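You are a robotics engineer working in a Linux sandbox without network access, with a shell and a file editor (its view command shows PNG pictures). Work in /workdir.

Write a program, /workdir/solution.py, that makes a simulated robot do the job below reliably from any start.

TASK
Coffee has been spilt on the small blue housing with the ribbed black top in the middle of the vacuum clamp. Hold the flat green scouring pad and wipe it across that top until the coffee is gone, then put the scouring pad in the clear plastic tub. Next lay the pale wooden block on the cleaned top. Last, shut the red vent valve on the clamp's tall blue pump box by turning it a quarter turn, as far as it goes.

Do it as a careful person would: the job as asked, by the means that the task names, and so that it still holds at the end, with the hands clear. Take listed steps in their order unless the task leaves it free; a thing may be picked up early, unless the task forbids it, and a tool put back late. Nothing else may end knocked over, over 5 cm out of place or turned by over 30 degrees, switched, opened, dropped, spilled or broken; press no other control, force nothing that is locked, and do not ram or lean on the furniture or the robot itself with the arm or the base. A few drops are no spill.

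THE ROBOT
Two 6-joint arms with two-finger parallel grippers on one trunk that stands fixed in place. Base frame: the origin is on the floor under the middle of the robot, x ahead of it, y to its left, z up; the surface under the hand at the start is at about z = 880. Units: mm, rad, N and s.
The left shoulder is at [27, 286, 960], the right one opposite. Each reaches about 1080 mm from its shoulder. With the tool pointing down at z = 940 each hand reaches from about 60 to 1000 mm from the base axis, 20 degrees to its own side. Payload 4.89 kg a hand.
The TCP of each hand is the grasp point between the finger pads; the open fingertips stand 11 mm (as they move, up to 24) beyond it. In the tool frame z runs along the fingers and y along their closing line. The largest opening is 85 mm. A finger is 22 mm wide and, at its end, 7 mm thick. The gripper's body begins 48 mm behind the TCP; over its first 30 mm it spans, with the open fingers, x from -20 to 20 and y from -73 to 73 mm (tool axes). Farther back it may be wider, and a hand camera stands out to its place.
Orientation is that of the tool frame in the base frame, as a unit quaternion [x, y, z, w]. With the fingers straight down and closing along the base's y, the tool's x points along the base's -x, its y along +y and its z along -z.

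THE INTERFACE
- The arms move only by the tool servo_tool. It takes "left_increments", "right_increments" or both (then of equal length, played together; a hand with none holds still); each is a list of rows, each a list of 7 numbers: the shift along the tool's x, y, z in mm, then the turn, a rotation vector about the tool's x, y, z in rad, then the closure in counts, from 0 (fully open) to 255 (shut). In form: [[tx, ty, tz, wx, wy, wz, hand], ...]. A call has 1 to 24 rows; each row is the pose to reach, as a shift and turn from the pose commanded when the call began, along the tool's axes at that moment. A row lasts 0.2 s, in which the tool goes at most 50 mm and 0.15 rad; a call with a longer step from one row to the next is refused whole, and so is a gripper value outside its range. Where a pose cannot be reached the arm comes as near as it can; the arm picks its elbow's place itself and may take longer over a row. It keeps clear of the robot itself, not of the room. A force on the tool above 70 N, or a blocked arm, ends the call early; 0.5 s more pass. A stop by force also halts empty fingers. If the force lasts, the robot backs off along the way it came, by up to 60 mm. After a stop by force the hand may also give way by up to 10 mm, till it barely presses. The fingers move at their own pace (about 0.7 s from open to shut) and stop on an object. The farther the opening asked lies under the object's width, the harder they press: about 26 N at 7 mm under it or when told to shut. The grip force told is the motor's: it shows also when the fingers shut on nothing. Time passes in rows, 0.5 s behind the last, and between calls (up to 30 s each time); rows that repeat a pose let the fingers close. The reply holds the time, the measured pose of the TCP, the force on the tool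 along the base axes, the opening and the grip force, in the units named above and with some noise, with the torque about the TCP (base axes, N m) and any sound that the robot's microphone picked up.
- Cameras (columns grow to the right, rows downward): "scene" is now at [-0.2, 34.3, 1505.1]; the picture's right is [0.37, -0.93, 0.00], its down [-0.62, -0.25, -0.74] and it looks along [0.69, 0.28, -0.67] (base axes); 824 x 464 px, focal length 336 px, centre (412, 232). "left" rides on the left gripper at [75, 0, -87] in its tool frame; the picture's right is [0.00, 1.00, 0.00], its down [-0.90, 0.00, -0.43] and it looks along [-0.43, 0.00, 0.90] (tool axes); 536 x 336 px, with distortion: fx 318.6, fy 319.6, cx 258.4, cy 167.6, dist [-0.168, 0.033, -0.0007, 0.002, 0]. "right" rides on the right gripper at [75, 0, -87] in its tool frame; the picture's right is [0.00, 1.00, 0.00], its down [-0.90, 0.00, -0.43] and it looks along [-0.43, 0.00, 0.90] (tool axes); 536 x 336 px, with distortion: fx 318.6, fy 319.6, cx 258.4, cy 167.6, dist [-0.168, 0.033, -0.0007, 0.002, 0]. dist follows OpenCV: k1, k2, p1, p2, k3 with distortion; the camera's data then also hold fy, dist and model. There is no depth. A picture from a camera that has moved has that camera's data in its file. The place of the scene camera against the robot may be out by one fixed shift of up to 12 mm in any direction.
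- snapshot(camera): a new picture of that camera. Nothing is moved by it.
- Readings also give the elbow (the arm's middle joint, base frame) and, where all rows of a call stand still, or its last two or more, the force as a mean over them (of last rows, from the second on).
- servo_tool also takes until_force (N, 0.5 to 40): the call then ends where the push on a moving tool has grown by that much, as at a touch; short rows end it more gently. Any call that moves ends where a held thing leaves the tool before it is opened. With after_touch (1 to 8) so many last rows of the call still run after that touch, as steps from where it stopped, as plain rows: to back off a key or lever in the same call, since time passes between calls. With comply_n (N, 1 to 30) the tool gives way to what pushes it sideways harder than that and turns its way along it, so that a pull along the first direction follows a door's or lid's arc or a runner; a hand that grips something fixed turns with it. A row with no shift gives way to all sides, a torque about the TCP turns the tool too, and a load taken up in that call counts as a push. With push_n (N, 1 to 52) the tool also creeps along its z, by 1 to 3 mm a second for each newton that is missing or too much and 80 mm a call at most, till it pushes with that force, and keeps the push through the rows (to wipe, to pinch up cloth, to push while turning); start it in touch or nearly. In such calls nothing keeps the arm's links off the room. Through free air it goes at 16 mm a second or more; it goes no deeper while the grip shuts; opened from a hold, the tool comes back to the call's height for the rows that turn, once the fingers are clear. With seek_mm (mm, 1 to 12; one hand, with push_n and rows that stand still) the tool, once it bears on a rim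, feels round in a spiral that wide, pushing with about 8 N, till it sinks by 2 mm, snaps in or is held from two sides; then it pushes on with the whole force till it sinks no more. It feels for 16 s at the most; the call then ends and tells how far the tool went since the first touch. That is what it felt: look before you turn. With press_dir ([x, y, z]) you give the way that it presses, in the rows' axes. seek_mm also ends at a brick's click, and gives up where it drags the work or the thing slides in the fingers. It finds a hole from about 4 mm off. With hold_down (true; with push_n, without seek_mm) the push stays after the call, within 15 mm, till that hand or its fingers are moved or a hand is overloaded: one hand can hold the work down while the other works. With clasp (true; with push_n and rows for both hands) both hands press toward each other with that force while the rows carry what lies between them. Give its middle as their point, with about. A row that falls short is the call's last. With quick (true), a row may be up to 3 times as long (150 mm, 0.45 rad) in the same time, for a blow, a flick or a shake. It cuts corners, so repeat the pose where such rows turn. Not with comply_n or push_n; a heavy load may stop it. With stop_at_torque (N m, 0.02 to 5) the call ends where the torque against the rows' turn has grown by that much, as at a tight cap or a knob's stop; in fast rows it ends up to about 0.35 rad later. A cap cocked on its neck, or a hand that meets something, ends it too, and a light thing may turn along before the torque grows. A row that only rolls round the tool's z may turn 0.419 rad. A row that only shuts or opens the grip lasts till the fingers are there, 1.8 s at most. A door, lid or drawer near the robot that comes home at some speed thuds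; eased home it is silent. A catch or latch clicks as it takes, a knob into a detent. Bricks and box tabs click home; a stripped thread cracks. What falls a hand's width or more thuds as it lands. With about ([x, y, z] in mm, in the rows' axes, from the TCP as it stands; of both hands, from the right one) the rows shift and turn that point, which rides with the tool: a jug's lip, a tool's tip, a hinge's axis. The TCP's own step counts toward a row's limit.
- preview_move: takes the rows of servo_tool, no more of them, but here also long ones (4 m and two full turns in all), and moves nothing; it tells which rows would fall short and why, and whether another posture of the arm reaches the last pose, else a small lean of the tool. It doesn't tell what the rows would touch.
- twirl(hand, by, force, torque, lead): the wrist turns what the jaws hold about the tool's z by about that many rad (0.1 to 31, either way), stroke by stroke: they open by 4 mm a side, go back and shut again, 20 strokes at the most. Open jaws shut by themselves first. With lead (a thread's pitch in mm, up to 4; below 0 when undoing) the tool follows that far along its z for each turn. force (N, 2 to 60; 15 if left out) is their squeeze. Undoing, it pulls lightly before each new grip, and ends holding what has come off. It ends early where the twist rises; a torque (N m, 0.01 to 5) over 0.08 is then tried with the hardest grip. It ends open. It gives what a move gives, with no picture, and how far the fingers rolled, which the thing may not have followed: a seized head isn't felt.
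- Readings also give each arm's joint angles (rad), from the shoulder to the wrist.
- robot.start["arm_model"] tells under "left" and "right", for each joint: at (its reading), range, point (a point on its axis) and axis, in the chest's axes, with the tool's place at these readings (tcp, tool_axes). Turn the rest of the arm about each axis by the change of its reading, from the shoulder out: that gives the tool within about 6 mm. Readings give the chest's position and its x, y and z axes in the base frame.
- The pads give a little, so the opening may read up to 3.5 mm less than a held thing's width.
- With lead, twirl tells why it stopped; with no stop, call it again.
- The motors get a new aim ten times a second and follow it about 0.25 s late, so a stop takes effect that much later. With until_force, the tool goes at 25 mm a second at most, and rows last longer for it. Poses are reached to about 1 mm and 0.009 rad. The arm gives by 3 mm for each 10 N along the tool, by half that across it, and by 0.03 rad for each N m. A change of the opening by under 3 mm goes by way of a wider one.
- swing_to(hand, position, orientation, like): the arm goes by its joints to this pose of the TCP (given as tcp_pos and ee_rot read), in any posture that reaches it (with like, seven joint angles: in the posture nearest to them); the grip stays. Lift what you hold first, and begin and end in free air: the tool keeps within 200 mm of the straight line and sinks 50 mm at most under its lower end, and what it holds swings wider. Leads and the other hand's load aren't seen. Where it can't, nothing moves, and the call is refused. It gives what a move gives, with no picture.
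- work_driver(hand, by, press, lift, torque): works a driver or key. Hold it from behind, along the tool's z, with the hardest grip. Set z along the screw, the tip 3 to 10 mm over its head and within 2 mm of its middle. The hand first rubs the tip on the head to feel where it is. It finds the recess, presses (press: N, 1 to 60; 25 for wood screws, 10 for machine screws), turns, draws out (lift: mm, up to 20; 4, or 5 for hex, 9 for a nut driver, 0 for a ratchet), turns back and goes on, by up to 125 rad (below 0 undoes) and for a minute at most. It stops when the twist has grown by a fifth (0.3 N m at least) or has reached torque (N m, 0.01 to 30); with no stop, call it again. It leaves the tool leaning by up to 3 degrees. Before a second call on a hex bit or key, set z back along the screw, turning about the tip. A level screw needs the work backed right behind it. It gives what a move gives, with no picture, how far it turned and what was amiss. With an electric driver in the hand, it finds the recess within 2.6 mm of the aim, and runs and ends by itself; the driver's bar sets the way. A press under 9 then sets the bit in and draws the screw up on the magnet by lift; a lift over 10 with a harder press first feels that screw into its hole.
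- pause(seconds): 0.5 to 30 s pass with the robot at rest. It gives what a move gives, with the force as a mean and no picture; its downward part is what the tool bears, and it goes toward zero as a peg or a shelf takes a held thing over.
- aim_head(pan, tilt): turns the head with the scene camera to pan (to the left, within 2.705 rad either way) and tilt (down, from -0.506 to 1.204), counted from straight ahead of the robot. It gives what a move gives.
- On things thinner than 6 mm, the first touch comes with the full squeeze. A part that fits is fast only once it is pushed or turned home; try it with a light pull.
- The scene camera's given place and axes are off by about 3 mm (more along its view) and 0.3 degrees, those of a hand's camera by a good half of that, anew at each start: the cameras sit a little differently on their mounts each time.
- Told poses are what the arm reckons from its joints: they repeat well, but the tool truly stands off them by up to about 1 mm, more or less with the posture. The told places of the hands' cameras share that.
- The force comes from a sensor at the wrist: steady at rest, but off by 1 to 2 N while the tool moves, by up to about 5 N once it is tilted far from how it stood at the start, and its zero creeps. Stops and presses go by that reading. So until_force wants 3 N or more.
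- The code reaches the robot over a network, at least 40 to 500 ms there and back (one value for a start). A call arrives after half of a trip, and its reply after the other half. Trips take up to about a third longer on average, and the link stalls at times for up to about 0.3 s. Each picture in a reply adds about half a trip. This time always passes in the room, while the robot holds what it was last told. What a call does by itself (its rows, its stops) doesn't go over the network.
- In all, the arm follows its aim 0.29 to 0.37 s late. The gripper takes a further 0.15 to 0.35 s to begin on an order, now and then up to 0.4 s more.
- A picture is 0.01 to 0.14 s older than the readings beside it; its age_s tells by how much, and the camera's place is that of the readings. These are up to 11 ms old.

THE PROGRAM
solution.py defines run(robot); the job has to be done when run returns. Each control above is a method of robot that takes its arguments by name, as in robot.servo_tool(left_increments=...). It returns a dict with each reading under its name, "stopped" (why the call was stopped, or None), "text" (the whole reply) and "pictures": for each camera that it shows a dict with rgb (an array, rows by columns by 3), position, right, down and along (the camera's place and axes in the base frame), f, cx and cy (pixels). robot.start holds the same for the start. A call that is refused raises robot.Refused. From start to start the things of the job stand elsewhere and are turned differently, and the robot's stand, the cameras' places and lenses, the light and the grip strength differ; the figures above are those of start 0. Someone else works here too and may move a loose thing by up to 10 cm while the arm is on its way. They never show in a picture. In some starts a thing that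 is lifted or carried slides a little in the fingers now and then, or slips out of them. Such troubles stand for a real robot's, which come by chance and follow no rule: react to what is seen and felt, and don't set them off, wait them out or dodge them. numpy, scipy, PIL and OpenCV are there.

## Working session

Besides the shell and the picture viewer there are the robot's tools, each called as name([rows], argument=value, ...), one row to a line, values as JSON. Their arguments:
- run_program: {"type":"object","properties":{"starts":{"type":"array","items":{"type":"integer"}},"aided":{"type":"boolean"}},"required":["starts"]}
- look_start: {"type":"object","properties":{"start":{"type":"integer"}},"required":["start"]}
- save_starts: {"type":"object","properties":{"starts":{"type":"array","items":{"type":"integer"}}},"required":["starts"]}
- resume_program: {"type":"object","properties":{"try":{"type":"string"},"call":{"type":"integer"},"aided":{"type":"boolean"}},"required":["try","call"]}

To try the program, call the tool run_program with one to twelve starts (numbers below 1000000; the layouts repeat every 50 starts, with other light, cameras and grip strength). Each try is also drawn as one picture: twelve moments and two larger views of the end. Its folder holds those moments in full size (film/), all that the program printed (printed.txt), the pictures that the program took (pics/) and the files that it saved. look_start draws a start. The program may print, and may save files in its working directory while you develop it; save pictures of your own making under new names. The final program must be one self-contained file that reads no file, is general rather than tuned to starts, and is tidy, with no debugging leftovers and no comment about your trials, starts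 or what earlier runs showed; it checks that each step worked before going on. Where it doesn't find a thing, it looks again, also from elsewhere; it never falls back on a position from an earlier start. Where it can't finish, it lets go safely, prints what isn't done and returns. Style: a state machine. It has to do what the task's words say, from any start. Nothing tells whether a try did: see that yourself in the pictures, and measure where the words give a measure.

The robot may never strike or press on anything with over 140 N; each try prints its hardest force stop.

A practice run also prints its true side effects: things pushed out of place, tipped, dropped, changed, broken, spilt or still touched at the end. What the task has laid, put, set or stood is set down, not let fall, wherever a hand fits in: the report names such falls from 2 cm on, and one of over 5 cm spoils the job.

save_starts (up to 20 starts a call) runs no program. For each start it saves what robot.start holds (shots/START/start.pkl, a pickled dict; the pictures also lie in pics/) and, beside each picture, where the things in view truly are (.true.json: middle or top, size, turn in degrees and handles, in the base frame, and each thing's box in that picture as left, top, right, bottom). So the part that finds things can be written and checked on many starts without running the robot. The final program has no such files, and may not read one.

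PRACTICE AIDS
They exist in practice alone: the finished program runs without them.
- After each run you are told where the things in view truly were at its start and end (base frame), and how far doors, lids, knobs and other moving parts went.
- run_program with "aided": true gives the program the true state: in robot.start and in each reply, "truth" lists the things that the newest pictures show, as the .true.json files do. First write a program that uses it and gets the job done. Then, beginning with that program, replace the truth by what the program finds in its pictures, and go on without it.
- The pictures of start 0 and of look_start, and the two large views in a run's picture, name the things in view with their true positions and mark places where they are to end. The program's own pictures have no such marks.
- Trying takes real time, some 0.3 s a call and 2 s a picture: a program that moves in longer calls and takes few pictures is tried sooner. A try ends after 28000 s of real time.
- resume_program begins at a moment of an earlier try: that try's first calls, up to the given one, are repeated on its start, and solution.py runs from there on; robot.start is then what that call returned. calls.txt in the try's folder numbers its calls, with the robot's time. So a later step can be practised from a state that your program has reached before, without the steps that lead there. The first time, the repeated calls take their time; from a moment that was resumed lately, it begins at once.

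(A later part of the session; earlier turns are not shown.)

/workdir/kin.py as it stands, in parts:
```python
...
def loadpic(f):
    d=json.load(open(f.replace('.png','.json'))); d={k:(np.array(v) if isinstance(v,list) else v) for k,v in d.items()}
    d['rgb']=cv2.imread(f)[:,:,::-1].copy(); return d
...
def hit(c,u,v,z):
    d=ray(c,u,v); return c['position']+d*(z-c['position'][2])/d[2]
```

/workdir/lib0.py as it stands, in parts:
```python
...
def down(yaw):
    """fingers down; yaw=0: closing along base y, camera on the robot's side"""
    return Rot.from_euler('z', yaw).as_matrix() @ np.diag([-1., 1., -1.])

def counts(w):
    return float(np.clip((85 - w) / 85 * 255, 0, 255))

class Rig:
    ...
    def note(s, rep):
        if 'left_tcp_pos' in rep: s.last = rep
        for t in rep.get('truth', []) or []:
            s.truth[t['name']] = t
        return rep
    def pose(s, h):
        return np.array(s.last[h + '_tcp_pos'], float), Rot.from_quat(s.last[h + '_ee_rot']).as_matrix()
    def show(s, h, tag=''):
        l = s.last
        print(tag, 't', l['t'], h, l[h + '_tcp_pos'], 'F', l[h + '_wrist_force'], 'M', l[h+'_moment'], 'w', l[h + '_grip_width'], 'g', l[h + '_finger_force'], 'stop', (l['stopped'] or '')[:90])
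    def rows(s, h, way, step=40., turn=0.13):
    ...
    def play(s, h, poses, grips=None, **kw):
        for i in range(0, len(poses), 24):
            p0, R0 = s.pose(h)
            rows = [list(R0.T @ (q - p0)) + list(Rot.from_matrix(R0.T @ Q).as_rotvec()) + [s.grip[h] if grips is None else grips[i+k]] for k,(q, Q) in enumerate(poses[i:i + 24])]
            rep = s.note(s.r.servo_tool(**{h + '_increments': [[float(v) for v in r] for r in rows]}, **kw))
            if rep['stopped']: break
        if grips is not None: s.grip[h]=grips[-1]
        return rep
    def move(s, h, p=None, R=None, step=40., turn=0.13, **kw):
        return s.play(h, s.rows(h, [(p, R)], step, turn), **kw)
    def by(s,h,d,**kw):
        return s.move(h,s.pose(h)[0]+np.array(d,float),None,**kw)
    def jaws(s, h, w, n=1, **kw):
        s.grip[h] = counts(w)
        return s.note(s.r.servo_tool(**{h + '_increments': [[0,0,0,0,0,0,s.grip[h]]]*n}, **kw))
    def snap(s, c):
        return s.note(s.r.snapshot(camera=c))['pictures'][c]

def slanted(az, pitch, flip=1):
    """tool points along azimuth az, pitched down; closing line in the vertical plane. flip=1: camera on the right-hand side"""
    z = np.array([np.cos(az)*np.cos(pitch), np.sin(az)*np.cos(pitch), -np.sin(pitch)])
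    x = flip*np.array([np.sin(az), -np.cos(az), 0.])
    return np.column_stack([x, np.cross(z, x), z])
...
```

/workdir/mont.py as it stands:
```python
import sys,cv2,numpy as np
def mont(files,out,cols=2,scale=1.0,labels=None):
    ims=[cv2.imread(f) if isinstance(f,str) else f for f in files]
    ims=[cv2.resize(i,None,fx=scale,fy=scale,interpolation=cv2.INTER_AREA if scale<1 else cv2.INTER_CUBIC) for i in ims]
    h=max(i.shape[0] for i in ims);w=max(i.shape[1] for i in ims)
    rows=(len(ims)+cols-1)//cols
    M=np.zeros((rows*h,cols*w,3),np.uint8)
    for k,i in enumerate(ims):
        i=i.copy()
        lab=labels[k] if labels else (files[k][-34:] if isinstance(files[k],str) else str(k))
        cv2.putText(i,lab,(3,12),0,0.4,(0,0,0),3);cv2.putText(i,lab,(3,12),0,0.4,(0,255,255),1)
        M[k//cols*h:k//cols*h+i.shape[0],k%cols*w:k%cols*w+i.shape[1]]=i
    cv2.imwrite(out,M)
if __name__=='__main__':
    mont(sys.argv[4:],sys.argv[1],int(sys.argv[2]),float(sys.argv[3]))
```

View /tmp/m.png

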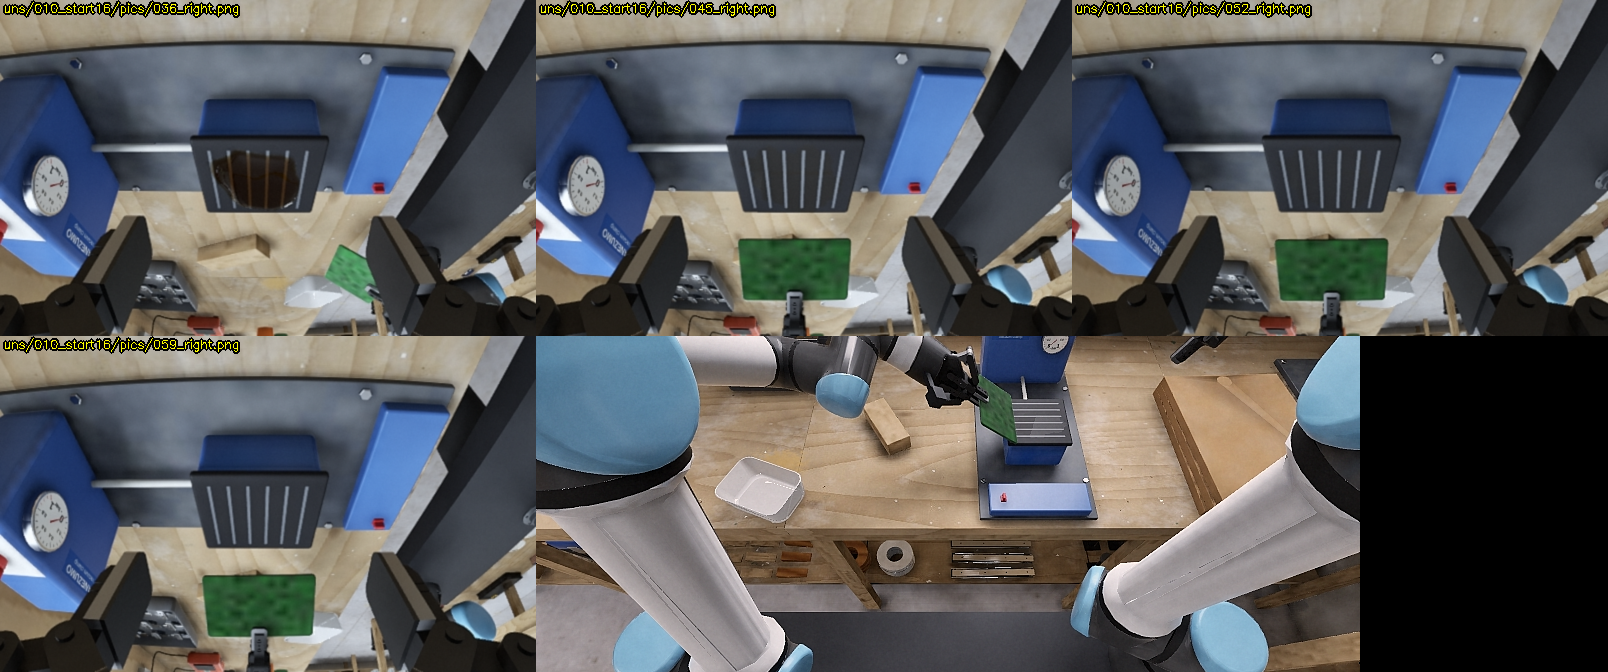

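```bash
cd /workdir; tail -2 runs/010_start16/calls.txt; cat > e8.py <<'E'
def run(robot):
    g = Rig(robot)
    h='left'
    def inhand(cam='left'):
        g.snap(cam)
        p,R=g.pose(h); t=g.truth['scouring pad']; v=R.T@(np.array(t['centre'])-p); print('   in hand',v.round(1),t['centre'],t['yaw'],t['tilt'],t['foot_top_z'],g.truth['plastic drip tub']['centre']); return v
    v=inhand('scene')
    tub=g.truth['plastic drip tub']; c=np.array(tub['centre']); c[2]=880
    a=50
    az=np.radians(tub['yaw']+90)
    u=np.array([np.cos(az),np.sin(az),0])
    th=np.radians(40)
    R=slanted(az,th,1)
    z=R[:,2]; n=-R[:,1]
    reach=v[2]+a
    def at(s,hh): return c+u*s+[0,0,hh]-z*reach+n*4.5
    p,R0=g.pose(h)
    mid=slanted(-2.5,1.3,1)
    g.play(h,g.rows(h,[([480,200,1120],mid),(at(40,80),R)])); g.show(h); print(g.last['left_joint angles'])
    inhand(); g.snap('scene')
    g.move(h,at(40,-3),step=3,until_force=3); g.show(h)
    inhand(); g.snap('scene')
    g.jaws(h,20); g.show(h)
    inhand()
    for k in range(4):
        g.by(h,-z*9,step=4); inhand()
    g.by(h,-z*30+[0,0,50]); inhand();g.snap('scene')
E
cat lib0.py e8.py > solution.py
```

```text
47 76.5 s servo_tool
48 76.8 s snapshot
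```

resume_program(try="010_start16", call=48, aided=true)

```text
start 16: the program ran to its end; ended at 101 s after 20 calls; force stops 0; side effects: none; picture: runs/011_start16/film.png
truly, at the start (base frame, mm): scouring pad middle [396.0, 33.0, 885.0], turned -87.0 degrees; plastic drip tub middle [408.0, 398.0, 905.0], turned 68.0 degrees; pine offcut middle [615.0, 144.0, 898.0], turned -151.0 degrees; vacuum clamp pod top [558.0, -210.0, 965.0], turned -90.0 degrees; vacuum clamp vent valve middle [823.0, -260.0, 1061.0], turned to 90.0 degrees (shut 0.0, open 90.0); vacuum clamp switch middle [383.0, -130.0, 916.0], slid to 0.0 (shut 0.0, open 14.0)
truly, at the end (base frame, mm): scouring pad middle [423.0, 394.0, 926.0], turned 67.0 degrees; plastic drip tub middle [417.0, 396.0, 905.0], turned 66.0 degrees; pine offcut middle [615.0, 144.0, 898.0], turned -151.0 degrees; vacuum clamp pod top [558.0, -210.0, 965.0], turned -90.0 degrees; vacuum clamp vent valve middle [823.0, -260.0, 1061.0], turned to 90.0 degrees (shut 0.0, open 90.0); cabinet hinge arm middle [812.0, 401.0, 904.0], turned to -0.0 degrees (shut 0.0, open 100.0); cabinet hinge arm middle [811.0, 300.0, 904.0], turned to -0.0 degrees (shut 0.0, open 100.0); cabinet hinge middle [811.0, 335.0, 891.0], turned -90.0 degrees; cabinet hinge middle [811.0, 436.0, 891.0], turned -89.0 degrees; bare fibreboard door middle [558.0, -724.0, 925.0], turned -88.0 degrees; cabinet hinge arm middle [812.0, 500.0, 904.0], turned to -0.0 degrees (shut 0.0, open 100.0); vacuum clamp switch middle [383.0, -130.0, 916.0], slid to 0.0 (shut 0.0, open 14.0); bare fibreboard door middle [558.0, -722.0, 907.0], turned -89.0 degrees; bare fibreboard door middle [558.0, -720.0, 889.0],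 turned -90.0 degrees; cabinet hinge middle [812.0, 535.0, 891.0], turned -89.0 degrees; cabinet hinge arm middle [884.0, 400.0, 904.0], turned to -0.0 degrees (shut 0.0, open 100.0)
truly, parts that move: vacuum clamp vent valve turns from 0 (shut) to 90 (open) degrees: 90 at the start, 90 to 90 on the way, 90 at the end; vacuum clamp switch slides from 0 (shut) to 14 (open) mm: 0 at the start, 0 to 0 on the way, 0 at the end; cabinet hinge arm turns from 0 (shut) to 100 (open) degrees: -0 at the start, -0 to -0 on the way, -0 at the end; cabinet hinge arm turns from 0 (shut) to 100 (open) degrees: -0 at the start, -0 to -0 on the way, -0 at the end; cabinet hinge arm turns from 0 (shut) to 100 (open) degrees: -0 at the start, -0 to -0 on the way, -0 at the end; cabinet hinge arm turns from 0 (shut) to 100 (open) degrees: -0 at the start, -0 to -0 on the way, -0 at the end; cabinet hinge arm turns from 0 (shut) to 100 (open) degrees: -0 at the start, -0 to -0 on the way, -0 at the end
   in hand [ 1.1 -0.9 55.7] [557.0, -85.0, 1023.0] -180.0 34 [991.0, 1055.0] [408.0, 398.0, 905.0]
 t 82.2 left [442.4, 383.5, 1032.7] F [-4.0, -0.3, -1.9] M [0.12, -0.18, -0.19] w 4.4 g 26.7 stop 
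[-0.052, 0.246, 0.0, 1.609, 1.033, 1.897, -1.861]
   in hand [ 0.8 -0.3 55.7] [403.0, 400.0, 997.0] 68.0 40 [961.0, 1033.0] [408.0, 398.0, 905.0]
 t 87.9 left [443.0, 384.0, 981.3] F [-4.1, 0.1, -1.1] M [0.04, -0.2, -0.14] w 4.4 g 27.5 stop stopped in row 20 (left hand): the force on the tool changed by as much as was asked; the 
   in hand [ 0.3 -0.1 55. ] [404.0, 400.0, 946.0] 68.0 40 [910.0, 981.0] [407.0, 399.0, 905.0]
 t 90.4 left [443.0, 384.1, 981.5] F [-4.1, 0.1, -1.3] M [0.04, -0.21, -0.16] w 19.9 g 0.1 stop 
   in hand [ 0.6  1.3 55. ] [405.0, 400.0, 945.0] 68.0 37 [911.0, 979.0] [407.0, 399.0, 905.0]
   in hand [ 0.6  3.9 61.6] [408.0, 399.0, 945.0] 68.0 37 [911.0, 980.0] [411.0, 398.0, 906.0]
   in hand [ 1.6  4.8 66. ] [412.0, 398.0, 947.0] 67.0 39 [912.0, 982.0] [416.0, 396.0, 908.0]
   in hand [ 1.7  8.9 75.1] [415.0, 397.0, 944.0] 67.0 35 [911.0, 977.0] [417.0, 396.0, 905.0]
   in hand [ 1.6 11.9 82.9] [417.0, 396.0, 942.0] 67.0 31 [912.0, 971.0] [417.0, 396.0, 905.0]
   in hand [  0.6  52.9 146.6] [418.0, 395.0, 939.0] 67.0 26 [912.0, 965.0] [417.0, 396.0, 905.0]
```

```bash
cd /workdir; python3 - <<'E'
import cv2,glob
from mont import mont
L=sorted(glob.glob('runs/011_start16/pics/*left.png')); S=sorted(glob.glob('runs/011_start16/pics/*scene.png'))
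cr=lambda f: cv2.resize(cv2.imread(f)[80:192,130:308],None,fx=3,fy=3,interpolation=cv2.INTER_CUBIC)
mont([L[0],L[1],L[-1],cr(S[1]),cr(S[2]),cr(S[3])],'/tmp/m.png',3)
E
```

```text
(no output)
```

View /tmp/m.png

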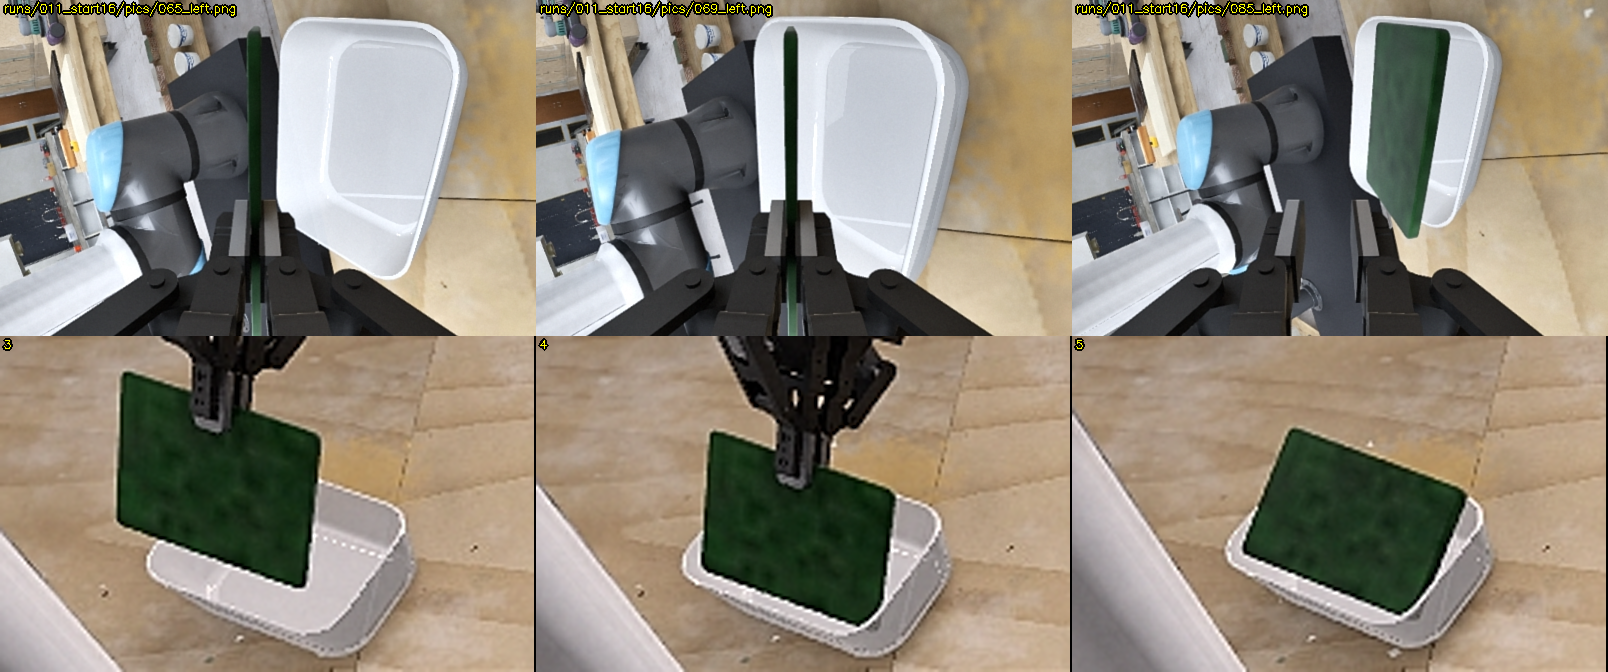

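```bash
cd /workdir; python3 - <<'E'
from kin import *
np.set_printoptions(precision=1,suppress=True)
c=loadpic('runs/011_start16/pics/065_left.png')
Rz=Rot.from_euler('z',-68,degrees=True).as_matrix()
f=lambda u,v,z:(Rz@(hit(c,u,v,z)-[408,398,880]))
print('rim',f(280,100,930),f(370,17,930),f(455,150,930),f(335,250,930),f(286,24,930),f(452,35,930))
print('floor',f(328,120,882),f(385,38,882),f(362,222,882),f(337,48,882),f(326,195,882))
E
cat > e9.py <<'E'
def run(robot):
    g = Rig(robot)
    h='left'
    def inhand(cam='left'):
        g.snap(cam)
        p,R=g.pose(h); t=g.truth['scouring pad']; v=R.T@(np.array(t['centre'])-p); print('   in hand',v.round(1),t['centre'],t['yaw'],t['tilt'],t['foot_top_z'],g.truth['plastic drip tub']['centre']); return v
    v=inhand('scene')
    tub=g.truth['plastic drip tub']; c=np.array(tub['centre']); c[2]=880
    a=75
    az=np.radians(tub['yaw'])
    u=np.array([np.cos(az),np.sin(az),0])
    th=np.radians(38)
    R=slanted(az,th,1)
    z=R[:,2]; n=-R[:,1]
    reach=v[2]+a
    def at(s,hh): return c+u*s+[0,0,hh]-z*reach+n*4.5
    p,R0=g.pose(h)
    g.play(h,g.rows(h,[(p+[50,0,50],None),(at(50,80),R)])); g.show(h); print(g.last['left_joint angles'])
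    inhand(); g.snap('scene')
    tub=g.truth['plastic drip tub']; c=np.array(tub['centre']); c[2]=880
    g.move(h,at(50,-3),step=3,until_force=3); g.show(h)
    inhand(); g.snap('scene')
    g.jaws(h,20); g.show(h)
    inhand()
    for k in range(4):
        g.by(h,-z*9-n*4,step=4); inhand()
    g.by(h,-z*30+[0,0,50]); inhand();g.snap('scene')
    robot.pause(seconds=5); inhand()
E
cat lib0.py e9.py > solution.py
```

```text
rim [19.2 60.4 50. ] [77.2 -5.9 50. ] [ 19.8 -62.4  50. ] [-78.   -2.5  50. ] [71.6 56.7 50. ] [ 71.7 -49.9  50. ]
floor [-3.  52.2  2. ] [65.1 10.3  2. ] [-80.    5.9   2. ] [54.8 49.4  2. ] [-71.7  46.1   2. ]
```

resume_program(try="009_start1", call=26, aided=true)

```text
start 1: the program ran to its end; ended at 59 s after 23 calls; force stops 0; side effects: scourer was laid on the spill, not wiped over it; picture: runs/012_start1/film.png
truly, at the start (base frame, mm): scouring pad middle [389.0, 108.0, 885.0], turned -176.0 degrees; plastic drip tub middle [525.0, 329.0, 905.0], turned 31.0 degrees; pine offcut middle [755.0, 115.0, 898.0], turned -13.0 degrees; vacuum clamp pod top [558.0, -210.0, 965.0], turned -90.0 degrees; vacuum clamp vent valve middle [823.0, -260.0, 1061.0], turned to 90.0 degrees (shut 0.0, open 90.0); vacuum clamp switch middle [383.0, -130.0, 916.0], slid to 0.0 (shut 0.0, open 14.0)
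truly, at the end (base frame, mm): scouring pad middle [515.0, 323.0, 913.0], turned -148.0 degrees; plastic drip tub middle [526.0, 330.0, 905.0], turned 32.0 degrees; pine offcut middle [755.0, 115.0, 898.0], turned -13.0 degrees; vacuum clamp pod top [558.0, -210.0, 965.0], turned -90.0 degrees; vacuum clamp switch middle [383.0, -130.0, 916.0], slid to 0.0 (shut 0.0, open 14.0); cabinet hinge arm middle [812.0, 299.0, 904.0], turned to -0.0 degrees (shut 0.0, open 100.0); cabinet hinge middle [811.0, 334.0, 891.0], turned -90.0 degrees; bare fibreboard door middle [558.0, -724.0, 925.0], turned -88.0 degrees; cabinet hinge arm middle [812.0, 400.0, 904.0], turned to -0.0 degrees (shut 0.0, open 100.0)
truly, parts that move: vacuum clamp vent valve turns from 0 (shut) to 90 (open) degrees: 90 at the start, 90 to 90 on the way, 90 at the end; vacuum clamp switch slides from 0 (shut) to 14 (open) mm: 0 at the start, 0 to 0 on the way, 0 at the end; cabinet hinge arm turns from 0 (shut) to 100 (open) degrees: -0 at the start, -0 to -0 on the way, -0 at the end; cabinet hinge arm turns from 0 (shut) to 100 (open) degrees: -0 at the start, -0 to -0 on the way, -0 at the end; cabinet hinge arm turns from 0 (shut) to 100 (open) degrees: -0 at the start, -0 to -0 on the way, -0 at the end; cabinet hinge arm turns from 0 (shut) to 100 (open) degrees: -0 at the start, -0 to -0 on the way, -0 at the end; cabinet hinge arm turns from 0 (shut) to 100 (open) degrees: -0 at the start, -0 to -0 on the way, -0 at the end; cabinet hinge arm turns from 0 (shut) to 100 (open) degrees: -0 at the start, -0 to -0 on the way, -0 at the end
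   in hand [ 0.6 -0.1 72. ] [390.0, 111.0, 1006.0] -180.0 35 [959.0, 1053.0] [525.0, 329.0, 905.0]
 t 36.3 left [470.4, 297.3, 1054.3] F [-2.6, 1.8, -2.9] M [0.12, -0.59, -0.28] w 4.5 g 25.3 stop 
[0.314, -0.202, 0.0, 2.423, 2.916, 2.21, 2.185]
   in hand [-0.7 -0.1 78.5] [523.0, 330.0, 1006.0] -147.0 38 [955.0, 1056.0] [525.0, 329.0, 905.0]
 t 43.8 left [471.1, 296.2, 977.4] F [-1.8, 1.3, -2.3] M [0.18, -0.71, -0.28] w 4.5 g 25.7 stop stopped in row 4 (left hand): the force on the tool changed by as much as was asked; the c
   in hand [-0.4 -0.9 78.9] [525.0, 329.0, 930.0] -148.0 37 [880.0, 979.0] [526.0, 330.0, 905.0]
 t 45.5 left [470.8, 296.2, 977.0] F [-1.4, 1.6, -3.3] M [0.16, -0.52, -0.2] w 19.8 g 0.0 stop 
   in hand [-0.5  0.  77.7] [523.0, 328.0, 929.0] -148.0 34 [883.0, 975.0] [526.0, 330.0, 905.0]
   in hand [-0.5 -1.6 85.1] [521.0, 327.0, 928.0] -148.0 33 [884.0, 972.0] [526.0, 330.0, 905.0]
   in hand [-0.1 -3.2 93.9] [520.0, 326.0, 926.0] -148.0 31 [884.0, 969.0] [526.0, 330.0, 905.0]
   in hand [ -0.5   6.4 107. ] [515.0, 323.0, 913.0] -148.0 19 [884.0, 942.0] [526.0, 330.0, 905.0]
   in hand [ -0.4   2.5 115.6] [515.0, 323.0, 913.0] -148.0 19 [884.0, 942.0] [526.0, 330.0, 905.0]
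   in hand [-1.000e-01  4.230e+01  1.769e+02] [515.0, 323.0, 913.0] -148.0 19 [884.0, 942.0] [526.0, 330.0, 905.0]
   in hand [-1.000e-01  4.230e+01  1.769e+02] [515.0, 323.0, 913.0] -148.0 19 [884.0, 942.0] [526.0, 330.0, 905.0]
```

```bash
cd /workdir; python3 - <<'E'
import cv2,glob
from mont import mont
L=sorted(glob.glob('runs/012_start1/pics/*left.png')); S=sorted(glob.glob('runs/012_start1/pics/*scene.png'))
cr=lambda f: cv2.resize(cv2.imread(f)[30:142,150:328],None,fx=3,fy=3,interpolation=cv2.INTER_CUBIC)
mont([L[0],L[1],L[-1],cr(S[1]),cr(S[2]),cr(S[3])],'/tmp/m.png',3)
E
```

```text
(no output)
```

View /tmp/m.png

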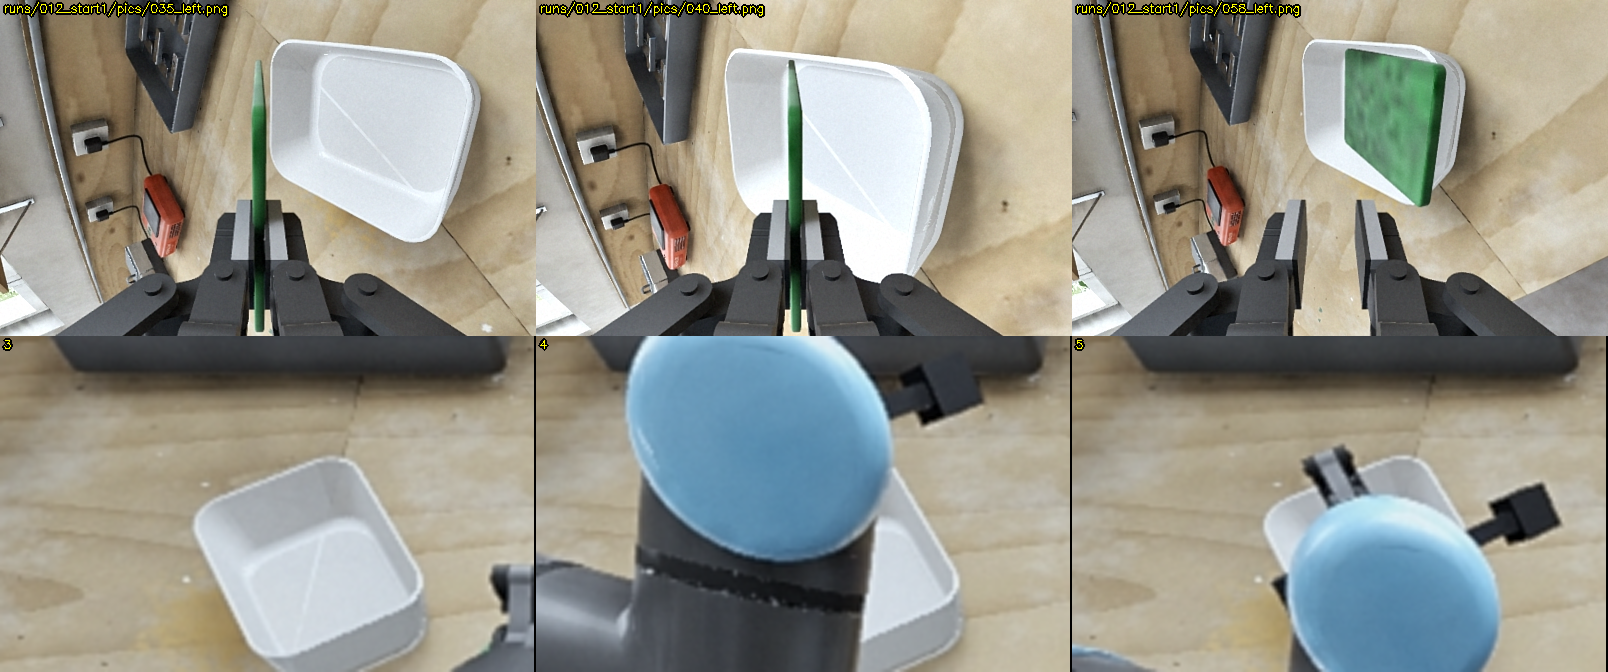

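```bash
cd /workdir; cat > e10.py <<'E'
def run(robot):
    g = Rig(robot)
    h='right'
    v=np.array(g.truth['vacuum clamp vent valve']['centre'])
    g.move('left',[400,420,1260])
    g.move(h,v+[-10,0,90],down(0)); g.show(h); g.snap(h)
    g.move(h,v+[0,0,50],down(-np.pi/2)); g.show(h); g.snap(h)
    R=Rot.from_euler('y',-0.7).as_matrix()@down(0)
    g.move(h,v+[-40,0,70],R); g.show(h); g.snap(h)
E
cat lib0.py e10.py > solution.py
```

```text
(no output)
```

run_program(starts=[1], aided=true)

```text
start 1: the program ran to its end; ended at 13 s after 7 calls; force stops 0; side effects: scourer was laid on the spill, not wiped over it; picture: runs/013_start1/film.png
truly, at the start (base frame, mm): scouring pad middle [389.0, 108.0, 885.0], turned -176.0 degrees; plastic drip tub middle [525.0, 329.0, 905.0], turned 31.0 degrees; pine offcut middle [755.0, 115.0, 898.0], turned -13.0 degrees; vacuum clamp pod top [558.0, -210.0, 965.0], turned -90.0 degrees; vacuum clamp vent valve middle [823.0, -260.0, 1061.0], turned to 90.0 degrees (shut 0.0, open 90.0); vacuum clamp switch middle [383.0, -130.0, 916.0], slid to 0.0 (shut 0.0, open 14.0)
truly, at the end (base frame, mm): scouring pad middle [389.0, 108.0, 885.0], turned -176.0 degrees; plastic drip tub middle [525.0, 329.0, 905.0], turned 31.0 degrees; pine offcut middle [755.0, 115.0, 898.0], turned -13.0 degrees; vacuum clamp pod top [558.0, -210.0, 965.0], turned -90.0 degrees; vacuum clamp vent valve middle [823.0, -260.0, 1061.0], turned to 90.0 degrees (shut 0.0, open 90.0); vacuum clamp plug middle [997.0, -280.0, 1000.0], turned -90.0 degrees
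truly, parts that move: vacuum clamp vent valve turns from 0 (shut) to 90 (open) degrees: 90 at the start, 90 to 90 on the way, 90 at the end; vacuum clamp switch slides from 0 (shut) to 14 (open) mm: 0 at the start, 0 to 0 on the way, 0 at the end
 t 5.7 right [813.3, -259.8, 1152.1] F [-0.3, 0.4, -0.2] M [-0.06, -0.07, -0.01] w 85.1 g 0.1 stop 
 t 9.3 right [822.7, -260.0, 1110.4] F [-0.5, 0.2, 0.5] M [-0.03, -0.08, 0.02] w 85.1 g 0.1 stop 
 t 12.8 right [783.0, -260.3, 1131.2] F [-0.3, -0.5, -0.1] M [0.06, -0.04, 0.02] w 85.1 g 0.0 stop
```

```bash
cd /workdir; d=$(ls -d runs/* | tail -1); python3 mont.py /tmp/m.png 3 1 $(ls $d/pics/*right.png | tail -3)
```

```text
(no output)
```

View /tmp/m.png

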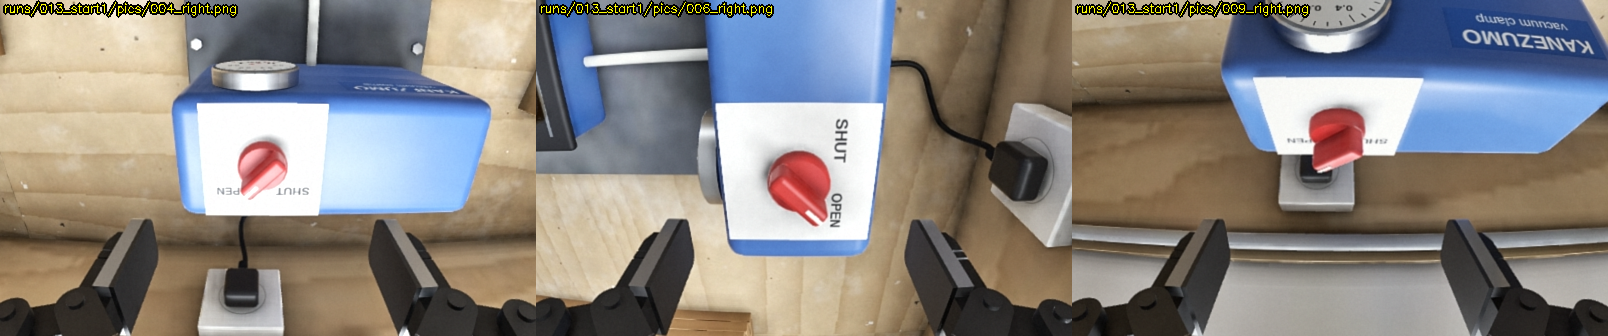

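```bash
cd /workdir; cat > e11.py <<'E'
def run(robot):
    g = Rig(robot)
    h='right'
    g.move('left',[400,420,1260])
    b=g.truth['pine offcut']; c=np.array(b['centre'])
    g.move(h,c+[0,0,200],down(0)); g.snap(h)
    b=g.truth['pine offcut']; c=np.array(b['centre']); yaw=np.radians((b['yaw']+90)%180-90)
    g.move(h,c+[0,0,50],down(yaw)); g.snap(h); print(g.truth['pine offcut'])
    g.move(h,c+[0,0,6],step=5,until_force=5); g.show(h)
    g.jaws(h,0); g.show(h); g.snap(h)
    pod=np.array(g.truth['vacuum clamp pod']['top'])
    g.play(h,g.rows(h,[(c+[0,0,130],None),(pod+[0,0,45],down(0))],step=30)); g.show(h); g.snap(h); print(g.truth['pine offcut'])
    g.move(h,pod+[0,0,15],step=2,until_force=4); g.show(h)
    g.jaws(h,85); g.by(h,[0,0,200]); g.snap(h); print(g.truth['pine offcut'])
    v=np.array(g.truth['vacuum clamp vent valve']['centre'])
    g.grip[h]=counts(30)
    g.move(h,v+[0,0,60],down(-np.pi/4)); g.snap(h)
    g.move(h,v+[0,0,23],step=4,until_force=4); g.show(h); g.snap(h)
    g.jaws(h,0); g.show(h); g.snap(h)
    p=g.pose(h)[0]
    rep=g.move(h,p,down(np.radians(35)),turn=0.1,stop_at_torque=0.4); g.show(h); g.snap(h); print(g.truth['vacuum clamp vent valve']['now'], rep['text'][-200:])
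    rep=g.move(h,p,down(np.radians(60)),turn=0.025,stop_at_torque=0.25); g.show(h); g.snap(h); print(g.truth['vacuum clamp vent valve']['now'], rep['text'][-300:])
    print(np.degrees(np.arctan2(-g.pose(h)[1][1,0],-g.pose(h)[1][0,0])))
    g.jaws(h,35); g.by(h,[0,0,70]); g.snap(h); print(g.truth['vacuum clamp vent valve']['now'])
    g.move(h,[480,-480,1250],down(0))
    h='left'
    g.move(h,[380,100,1100],down(-0.9))
    p0,R0=g.pose(h)
    row=lambda P,R: [float(x) for x in list(R0.T@(P-p0))+list(Rot.from_matrix(R0.T@R).as_rotvec())+[75]]
    out=open('map.txt','w')
    for x in (150,250):
      for phi in (-30,-15,0,20,45,70,90):
        s=''
        for y in range(0,400,40):
            R=slanted(np.radians(phi),np.radians(35),-1)
            P=np.array([x,y,888.])
            t=robot.preview_move(left_increments=[row(P+[80,0,160],R),row(P+[0,0,100],R),row(P,R)])['text']
            s+=' .' if t.startswith('every') else ' X'
            if not t.startswith('every'): out.write(f'{x} {phi} {y} {t[:170]}\n')
        print(x,'%4d'%phi,s)
E
cat lib0.py e11.py > solution.py
```

```text
(no output)
```

run_program(starts=[1], aided=true)

```text
start 1: the program ran to its end; ended at 84 s after 174 calls; force stops 0; side effects: offcut was dropped, not set down; scourer was laid on the spill, not wiped over it; picture: runs/014_start1/film.png
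truly, at the start (base frame, mm): scouring pad middle [389.0, 108.0, 885.0], turned -176.0 degrees; plastic drip tub middle [525.0, 329.0, 905.0], turned 31.0 degrees; pine offcut middle [755.0, 115.0, 898.0], turned -13.0 degrees; vacuum clamp pod top [558.0, -210.0, 965.0], turned -90.0 degrees; vacuum clamp vent valve middle [823.0, -260.0, 1061.0], turned to 90.0 degrees (shut 0.0, open 90.0); vacuum clamp switch middle [383.0, -130.0, 916.0], slid to 0.0 (shut 0.0, open 14.0)
truly, at the end (base frame, mm): scouring pad middle [389.0, 108.0, 885.0], turned -176.0 degrees; plastic drip tub middle [525.0, 329.0, 905.0], turned 31.0 degrees; pine offcut middle [622.0, -98.0, 908.0], turned -14.0 degrees; vacuum clamp pod top [558.0, -210.0, 965.0], turned -90.0 degrees; vacuum clamp vent valve middle [823.0, -260.0, 1061.0], turned to -0.0 degrees (shut 0.0, open 90.0); vacuum clamp switch middle [383.0, -130.0, 916.0], slid to 0.0 (shut 0.0, open 14.0); bare fibreboard door middle [558.0, -724.0, 925.0], turned -88.0 degrees; bare fibreboard door middle [558.0, -722.0, 907.0], turned -89.0 degrees; bare fibreboard door middle [558.0, -720.0, 889.0], turned -90.0 degrees
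truly, parts that move: vacuum clamp vent valve turns from 0 (shut) to 90 (open) degrees: 90 at the start, -0 to 90 on the way, -0 at the end; vacuum clamp switch slides from 0 (shut) to 14 (open) mm: 0 at the start, 0 to 0 on the way, 0 at the end; cabinet hinge arm turns from 0 (shut) to 100 (open) degrees: -0 at the start, -0 to -0 on the way, -0 at the end; cabinet hinge arm turns from 0 (shut) to 100 (open) degrees: -0 at the start, -0 to -0 on the way, -0 at the end; cabinet hinge arm turns from 0 (shut) to 100 (open) degrees: -0 at the start, -0 to -0 on the way, -0 at the end; cabinet hinge arm turns from 0 (shut) to 100 (open) degrees: -0 at the start, -0 to -0 on the way, -0 at the end; cabinet hinge arm turns from 0 (shut) to 100 (open) degrees: -0 at the start, -0 to -0 on the way, -0 at the end; cabinet hinge arm turns from 0 (shut) to 100 (open) degrees: -0 at the start, -0 to -0 on the way, -0 at the end
{'name': 'pine offcut', 'centre': [755.0, 115.0, 898.0], 'size': [152.0, 60.0, 36.0], 'yaw': -13.0, 'tilt': 0, 'foot_top_z': [880.0, 916.0]}
 t 10.3 right [754.9, 114.8, 904.2] F [0.1, 0.0, 0.4] M [0.0, 0.01, 0.01] w 85.1 g 0.1 stop 
 t 12.6 right [754.9, 114.9, 904.4] F [0.2, 0.1, -0.3] M [0.04, 0.09, -0.01] w 60.2 g 29.0 stop 
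 t 14.5 right [754.8, 114.7, 1005.2] F [0.0, 0.5, -2.2] M [-0.06, -0.01, -0.01] w 60.2 g 28.9 stop 
{'name': 'pine offcut', 'centre': [755.0, 114.0, 999.0], 'size': [152.0, 60.0, 36.0], 'yaw': -13.0, 'tilt': 0, 'foot_top_z': [981.0, 1017.0]}
 t 45.8 right [619.4, -106.7, 988.4] F [0.9, 1.9, -1.4] M [-0.06, 0.06, 0.01] w 60.2 g 28.8 stop stopped in row 13 (right hand): the force on the tool changed by as much as was asked; the
{'name': 'pine offcut', 'centre': [622.0, -98.0, 908.0], 'size': [152.0, 60.0, 36.0], 'yaw': -14.0, 'tilt': 0, 'foot_top_z': [890.0, 926.0]}
 t 54.6 right [823.3, -258.9, 1085.1] F [0.2, 0.0, -0.1] M [-0.01, 0.03, 0.0] w 30.1 g 0.1 stop 
 t 56.3 right [823.1, -259.1, 1085.0] F [-1.0, -0.2, -0.6] M [-0.32, -0.27, 0.01] w 9.9 g 29.1 stop 
 t 60.0 right [823.0, -259.2, 1085.0] F [-0.1, 0.5, 0.2] M [-0.11, 0.05, -0.01] w 9.9 g 29.1 stop 
10.2 282.0]
right joints allow a turn about the tool's z of: [3.491, -2.443]
chest position: [0.1, 0.1, 960.1]
chest axes: [[1.0, 0.0, 0.0], [0.0, 1.0, 0.0], [0.0, 0.0, 1.0]]
head pan, tilt: [0.255, 0.916]
 t 62.6 right [822.9, -259.2, 1085.0] F [-0.4, -0.2, 0.3] M [0.03, -0.05, -0.07] w 9.9 g 28.9 stop stopped in row 10 (right hand): the torque grew by the amount asked; the commanded pose is
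-0.0  a turn about the tool's z of: [3.665, -2.269]
chest position: [0.1, 0.1, 960.1]
chest axes: [[1.0, 0.0, 0.0], [0.0, 1.0, 0.0], [0.0, 0.0, 1.0]]
head pan, tilt: [0.255, 0.916]
heard: click
stopped in row 10 (right hand): the torque grew by the amount asked; the commanded pose is now the measured one
45.28376107725904
-0.0
150  -30  . . X X X X X X X X
150  -15  X . . X X X X X X X
150    0  X X . . . X X X X X
150   20  X X X X . . . X X X
150   45  . . . . . . . . X X
150   70  X . . . . . . . . X
150   90  X X . . . . . . . .
250  -30  . . X X X X X X X X
250  -15  . . . X X X X X X X
250    0  . . . . X X X X X X
250   20  . . . . . . X X X X
250   45  . . . . . . . . X X
250   70  X . . . . . . . . .
250   90  . . . . . . . . . .
```

```bash
cd /workdir; d=$(ls -d runs/* | tail -1); head -12 $d/printed.txt | cut -c1-200; awk 'NR%6==1' $d/map.txt | cut -c1-170; python3 mont.py /tmp/m.png 3 0.8 $(ls $d/pics/*right.png | sed -n '3,4p;6p;9p;11,12p')
```

```text
{'name': 'pine offcut', 'centre': [755.0, 115.0, 898.0], 'size': [152.0, 60.0, 36.0], 'yaw': -13.0, 'tilt': 0, 'foot_top_z': [880.0, 916.0]}
 t 10.3 right [754.9, 114.8, 904.2] F [0.1, 0.0, 0.4] M [0.0, 0.01, 0.01] w 85.1 g 0.1 stop 
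 t 12.6 right [754.9, 114.9, 904.4] F [0.2, 0.1, -0.3] M [0.04, 0.09, -0.01] w 60.2 g 29.0 stop 
 t 14.5 right [754.8, 114.7, 1005.2] F [0.0, 0.5, -2.2] M [-0.06, -0.01, -0.01] w 60.2 g 28.9 stop 
{'name': 'pine offcut', 'centre': [755.0, 114.0, 999.0], 'size': [152.0, 60.0, 36.0], 'yaw': -13.0, 'tilt': 0, 'foot_top_z': [981.0, 1017.0]}
 t 45.8 right [619.4, -106.7, 988.4] F [0.9, 1.9, -1.4] M [-0.06, 0.06, 0.01] w 60.2 g 28.8 stop stopped in row 13 (right hand): the force on the tool changed by as much as was asked; the
{'name': 'pine offcut', 'centre': [622.0, -98.0, 908.0], 'size': [152.0, 60.0, 36.0], 'yaw': -14.0, 'tilt': 0, 'foot_top_z': [890.0, 926.0]}
 t 54.6 right [823.3, -258.9, 1085.1] F [0.2, 0.0, -0.1] M [-0.01, 0.03, 0.0] w 30.1 g 0.1 stop 
 t 56.3 right [823.1, -259.1, 1085.0] F [-1.0, -0.2, -0.6] M [-0.32, -0.27, 0.01] w 9.9 g 29.1 stop 
 t 60.0 right [823.0, -259.2, 1085.0] F [-0.1, 0.5, 0.2] M [-0.11, 0.05, -0.01] w 9.9 g 29.1 stop 
10.2 282.0]
right joints allow a turn about the tool's z of: [3.491, -2.443]
150 -30 80 left hand would fall short: row 3 (row 3: the arm would meet the robot's body; short by 47.0 mm and 0.0 rad; another posture of the arm reaches the last pose)
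150 -30 320 left hand would fall short: row 1, 2, 3 (row 1: the arm can't take that pose from this posture; short by 81.0 mm and 0.436 rad; no clear posture reaches the l
150 -15 240 left hand would fall short: row 1, 2, 3 (row 1: the arm can't take that pose from this posture; short by 4.0 mm and 0.017 rad; no clear posture reaches the la
150 0 200 left hand would fall short: row 3 (row 3: the arm would meet the robot's body; short by 60.0 mm and 0.0 rad; no clear posture reaches the last pose from here; i
150 20 40 left hand would fall short: row 2, 3 (row 2: the arm would meet the robot's body; short by 46.0 mm and 0.0 rad; no clear posture reaches the last pose from here
150 45 320 left hand would fall short: row 3 (row 3: the arm would meet the robot's body; short by 64.0 mm and 0.0 rad; no clear posture reaches the last pose from here; 
250 -30 80 left hand would fall short: row 3 (row 3: the arm would meet the robot's body; short by 60.0 mm and 0.0 rad; no clear posture reaches the last pose from here; 
250 -30 320 left hand would fall short: row 1, 2, 3 (row 1: the arm can't take that pose from this posture; short by 39.0 mm and 0.262 rad; no clear posture reaches the l
250 -15 280 left hand would fall short: row 1, 2, 3 (row 1: the arm can't take that pose from this posture; short by 10.0 mm and 0.07 rad; no clear posture reaches the la
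250 0 280 left hand would fall short: row 1, 2, 3 (row 1: the arm would meet the robot's body; short by 5.0 mm and 0.035 rad; no clear posture reaches the last pose from 
250 20 360 left hand would fall short: row 1, 2, 3 (row 1: the arm would meet the robot's body; short by 7.0 mm and 0.035 rad; no clear posture reaches the last pose from
```

View /tmp/m.png

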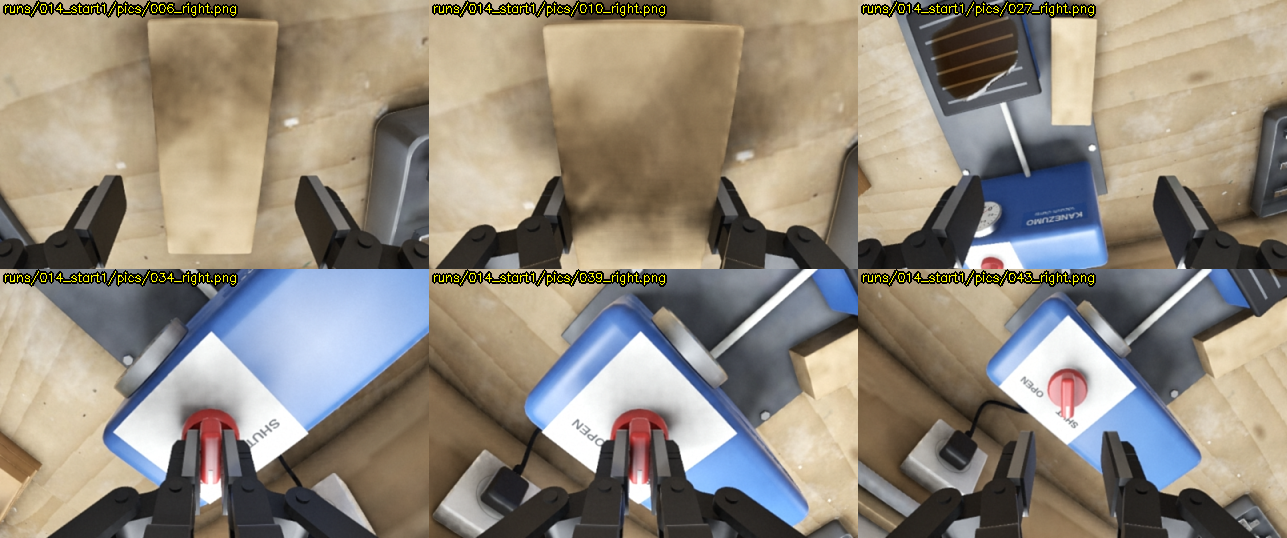

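```bash
cd /workdir; cat > e12.py <<'E'
import json
def run(robot):
    g = Rig(robot)
    log={}
    import pickle
    def snap(cam,tag):
        rep=g.note(robot.snapshot(camera=cam)); p=dict(rep['pictures'][cam]); p['truth']=dict(g.truth); p['w']=rep.get(cam+'_grip_width'); log[tag]=p
    def look(h,t,H,tag,yaw=0.):
        t=np.array(t,float); u=np.array([np.cos(yaw),np.sin(yaw),0])
        g.move(h,t-u*(H*0.325-75)+[0,0,H-87],down(yaw)); snap(h,tag)
    g.move('left',[500,330,1290]); g.move('right',[500,-330,1290])
    robot.aim_head(pan=0.2,tilt=0.95)
    snap('scene','head')
    T=g.truth
    pod=np.array(T['vacuum clamp pod']['top'])
    look('right',pod+[-60,0,0],380,'pod')
    look('right',T['vacuum clamp vent valve']['centre'],170,'valve')
    g.move('right',pod+[0,-170,230],Rot.from_euler('x',0.35).as_matrix()@down(np.pi/2)); snap('right','inspect')
    look('left',T['scouring pad']['centre'],420,'pad')
    look('left',T['scouring pad']['centre'],240,'padlow')
    look('left',T['plastic drip tub']['centre'],300,'tub')
    look('left',T['pine offcut']['centre'],280,'block',-0.4)
    pickle.dump(log,open('data.pkl','wb'))
E
cat lib0.py e12.py > solution.py
```

```text
(no output)
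```

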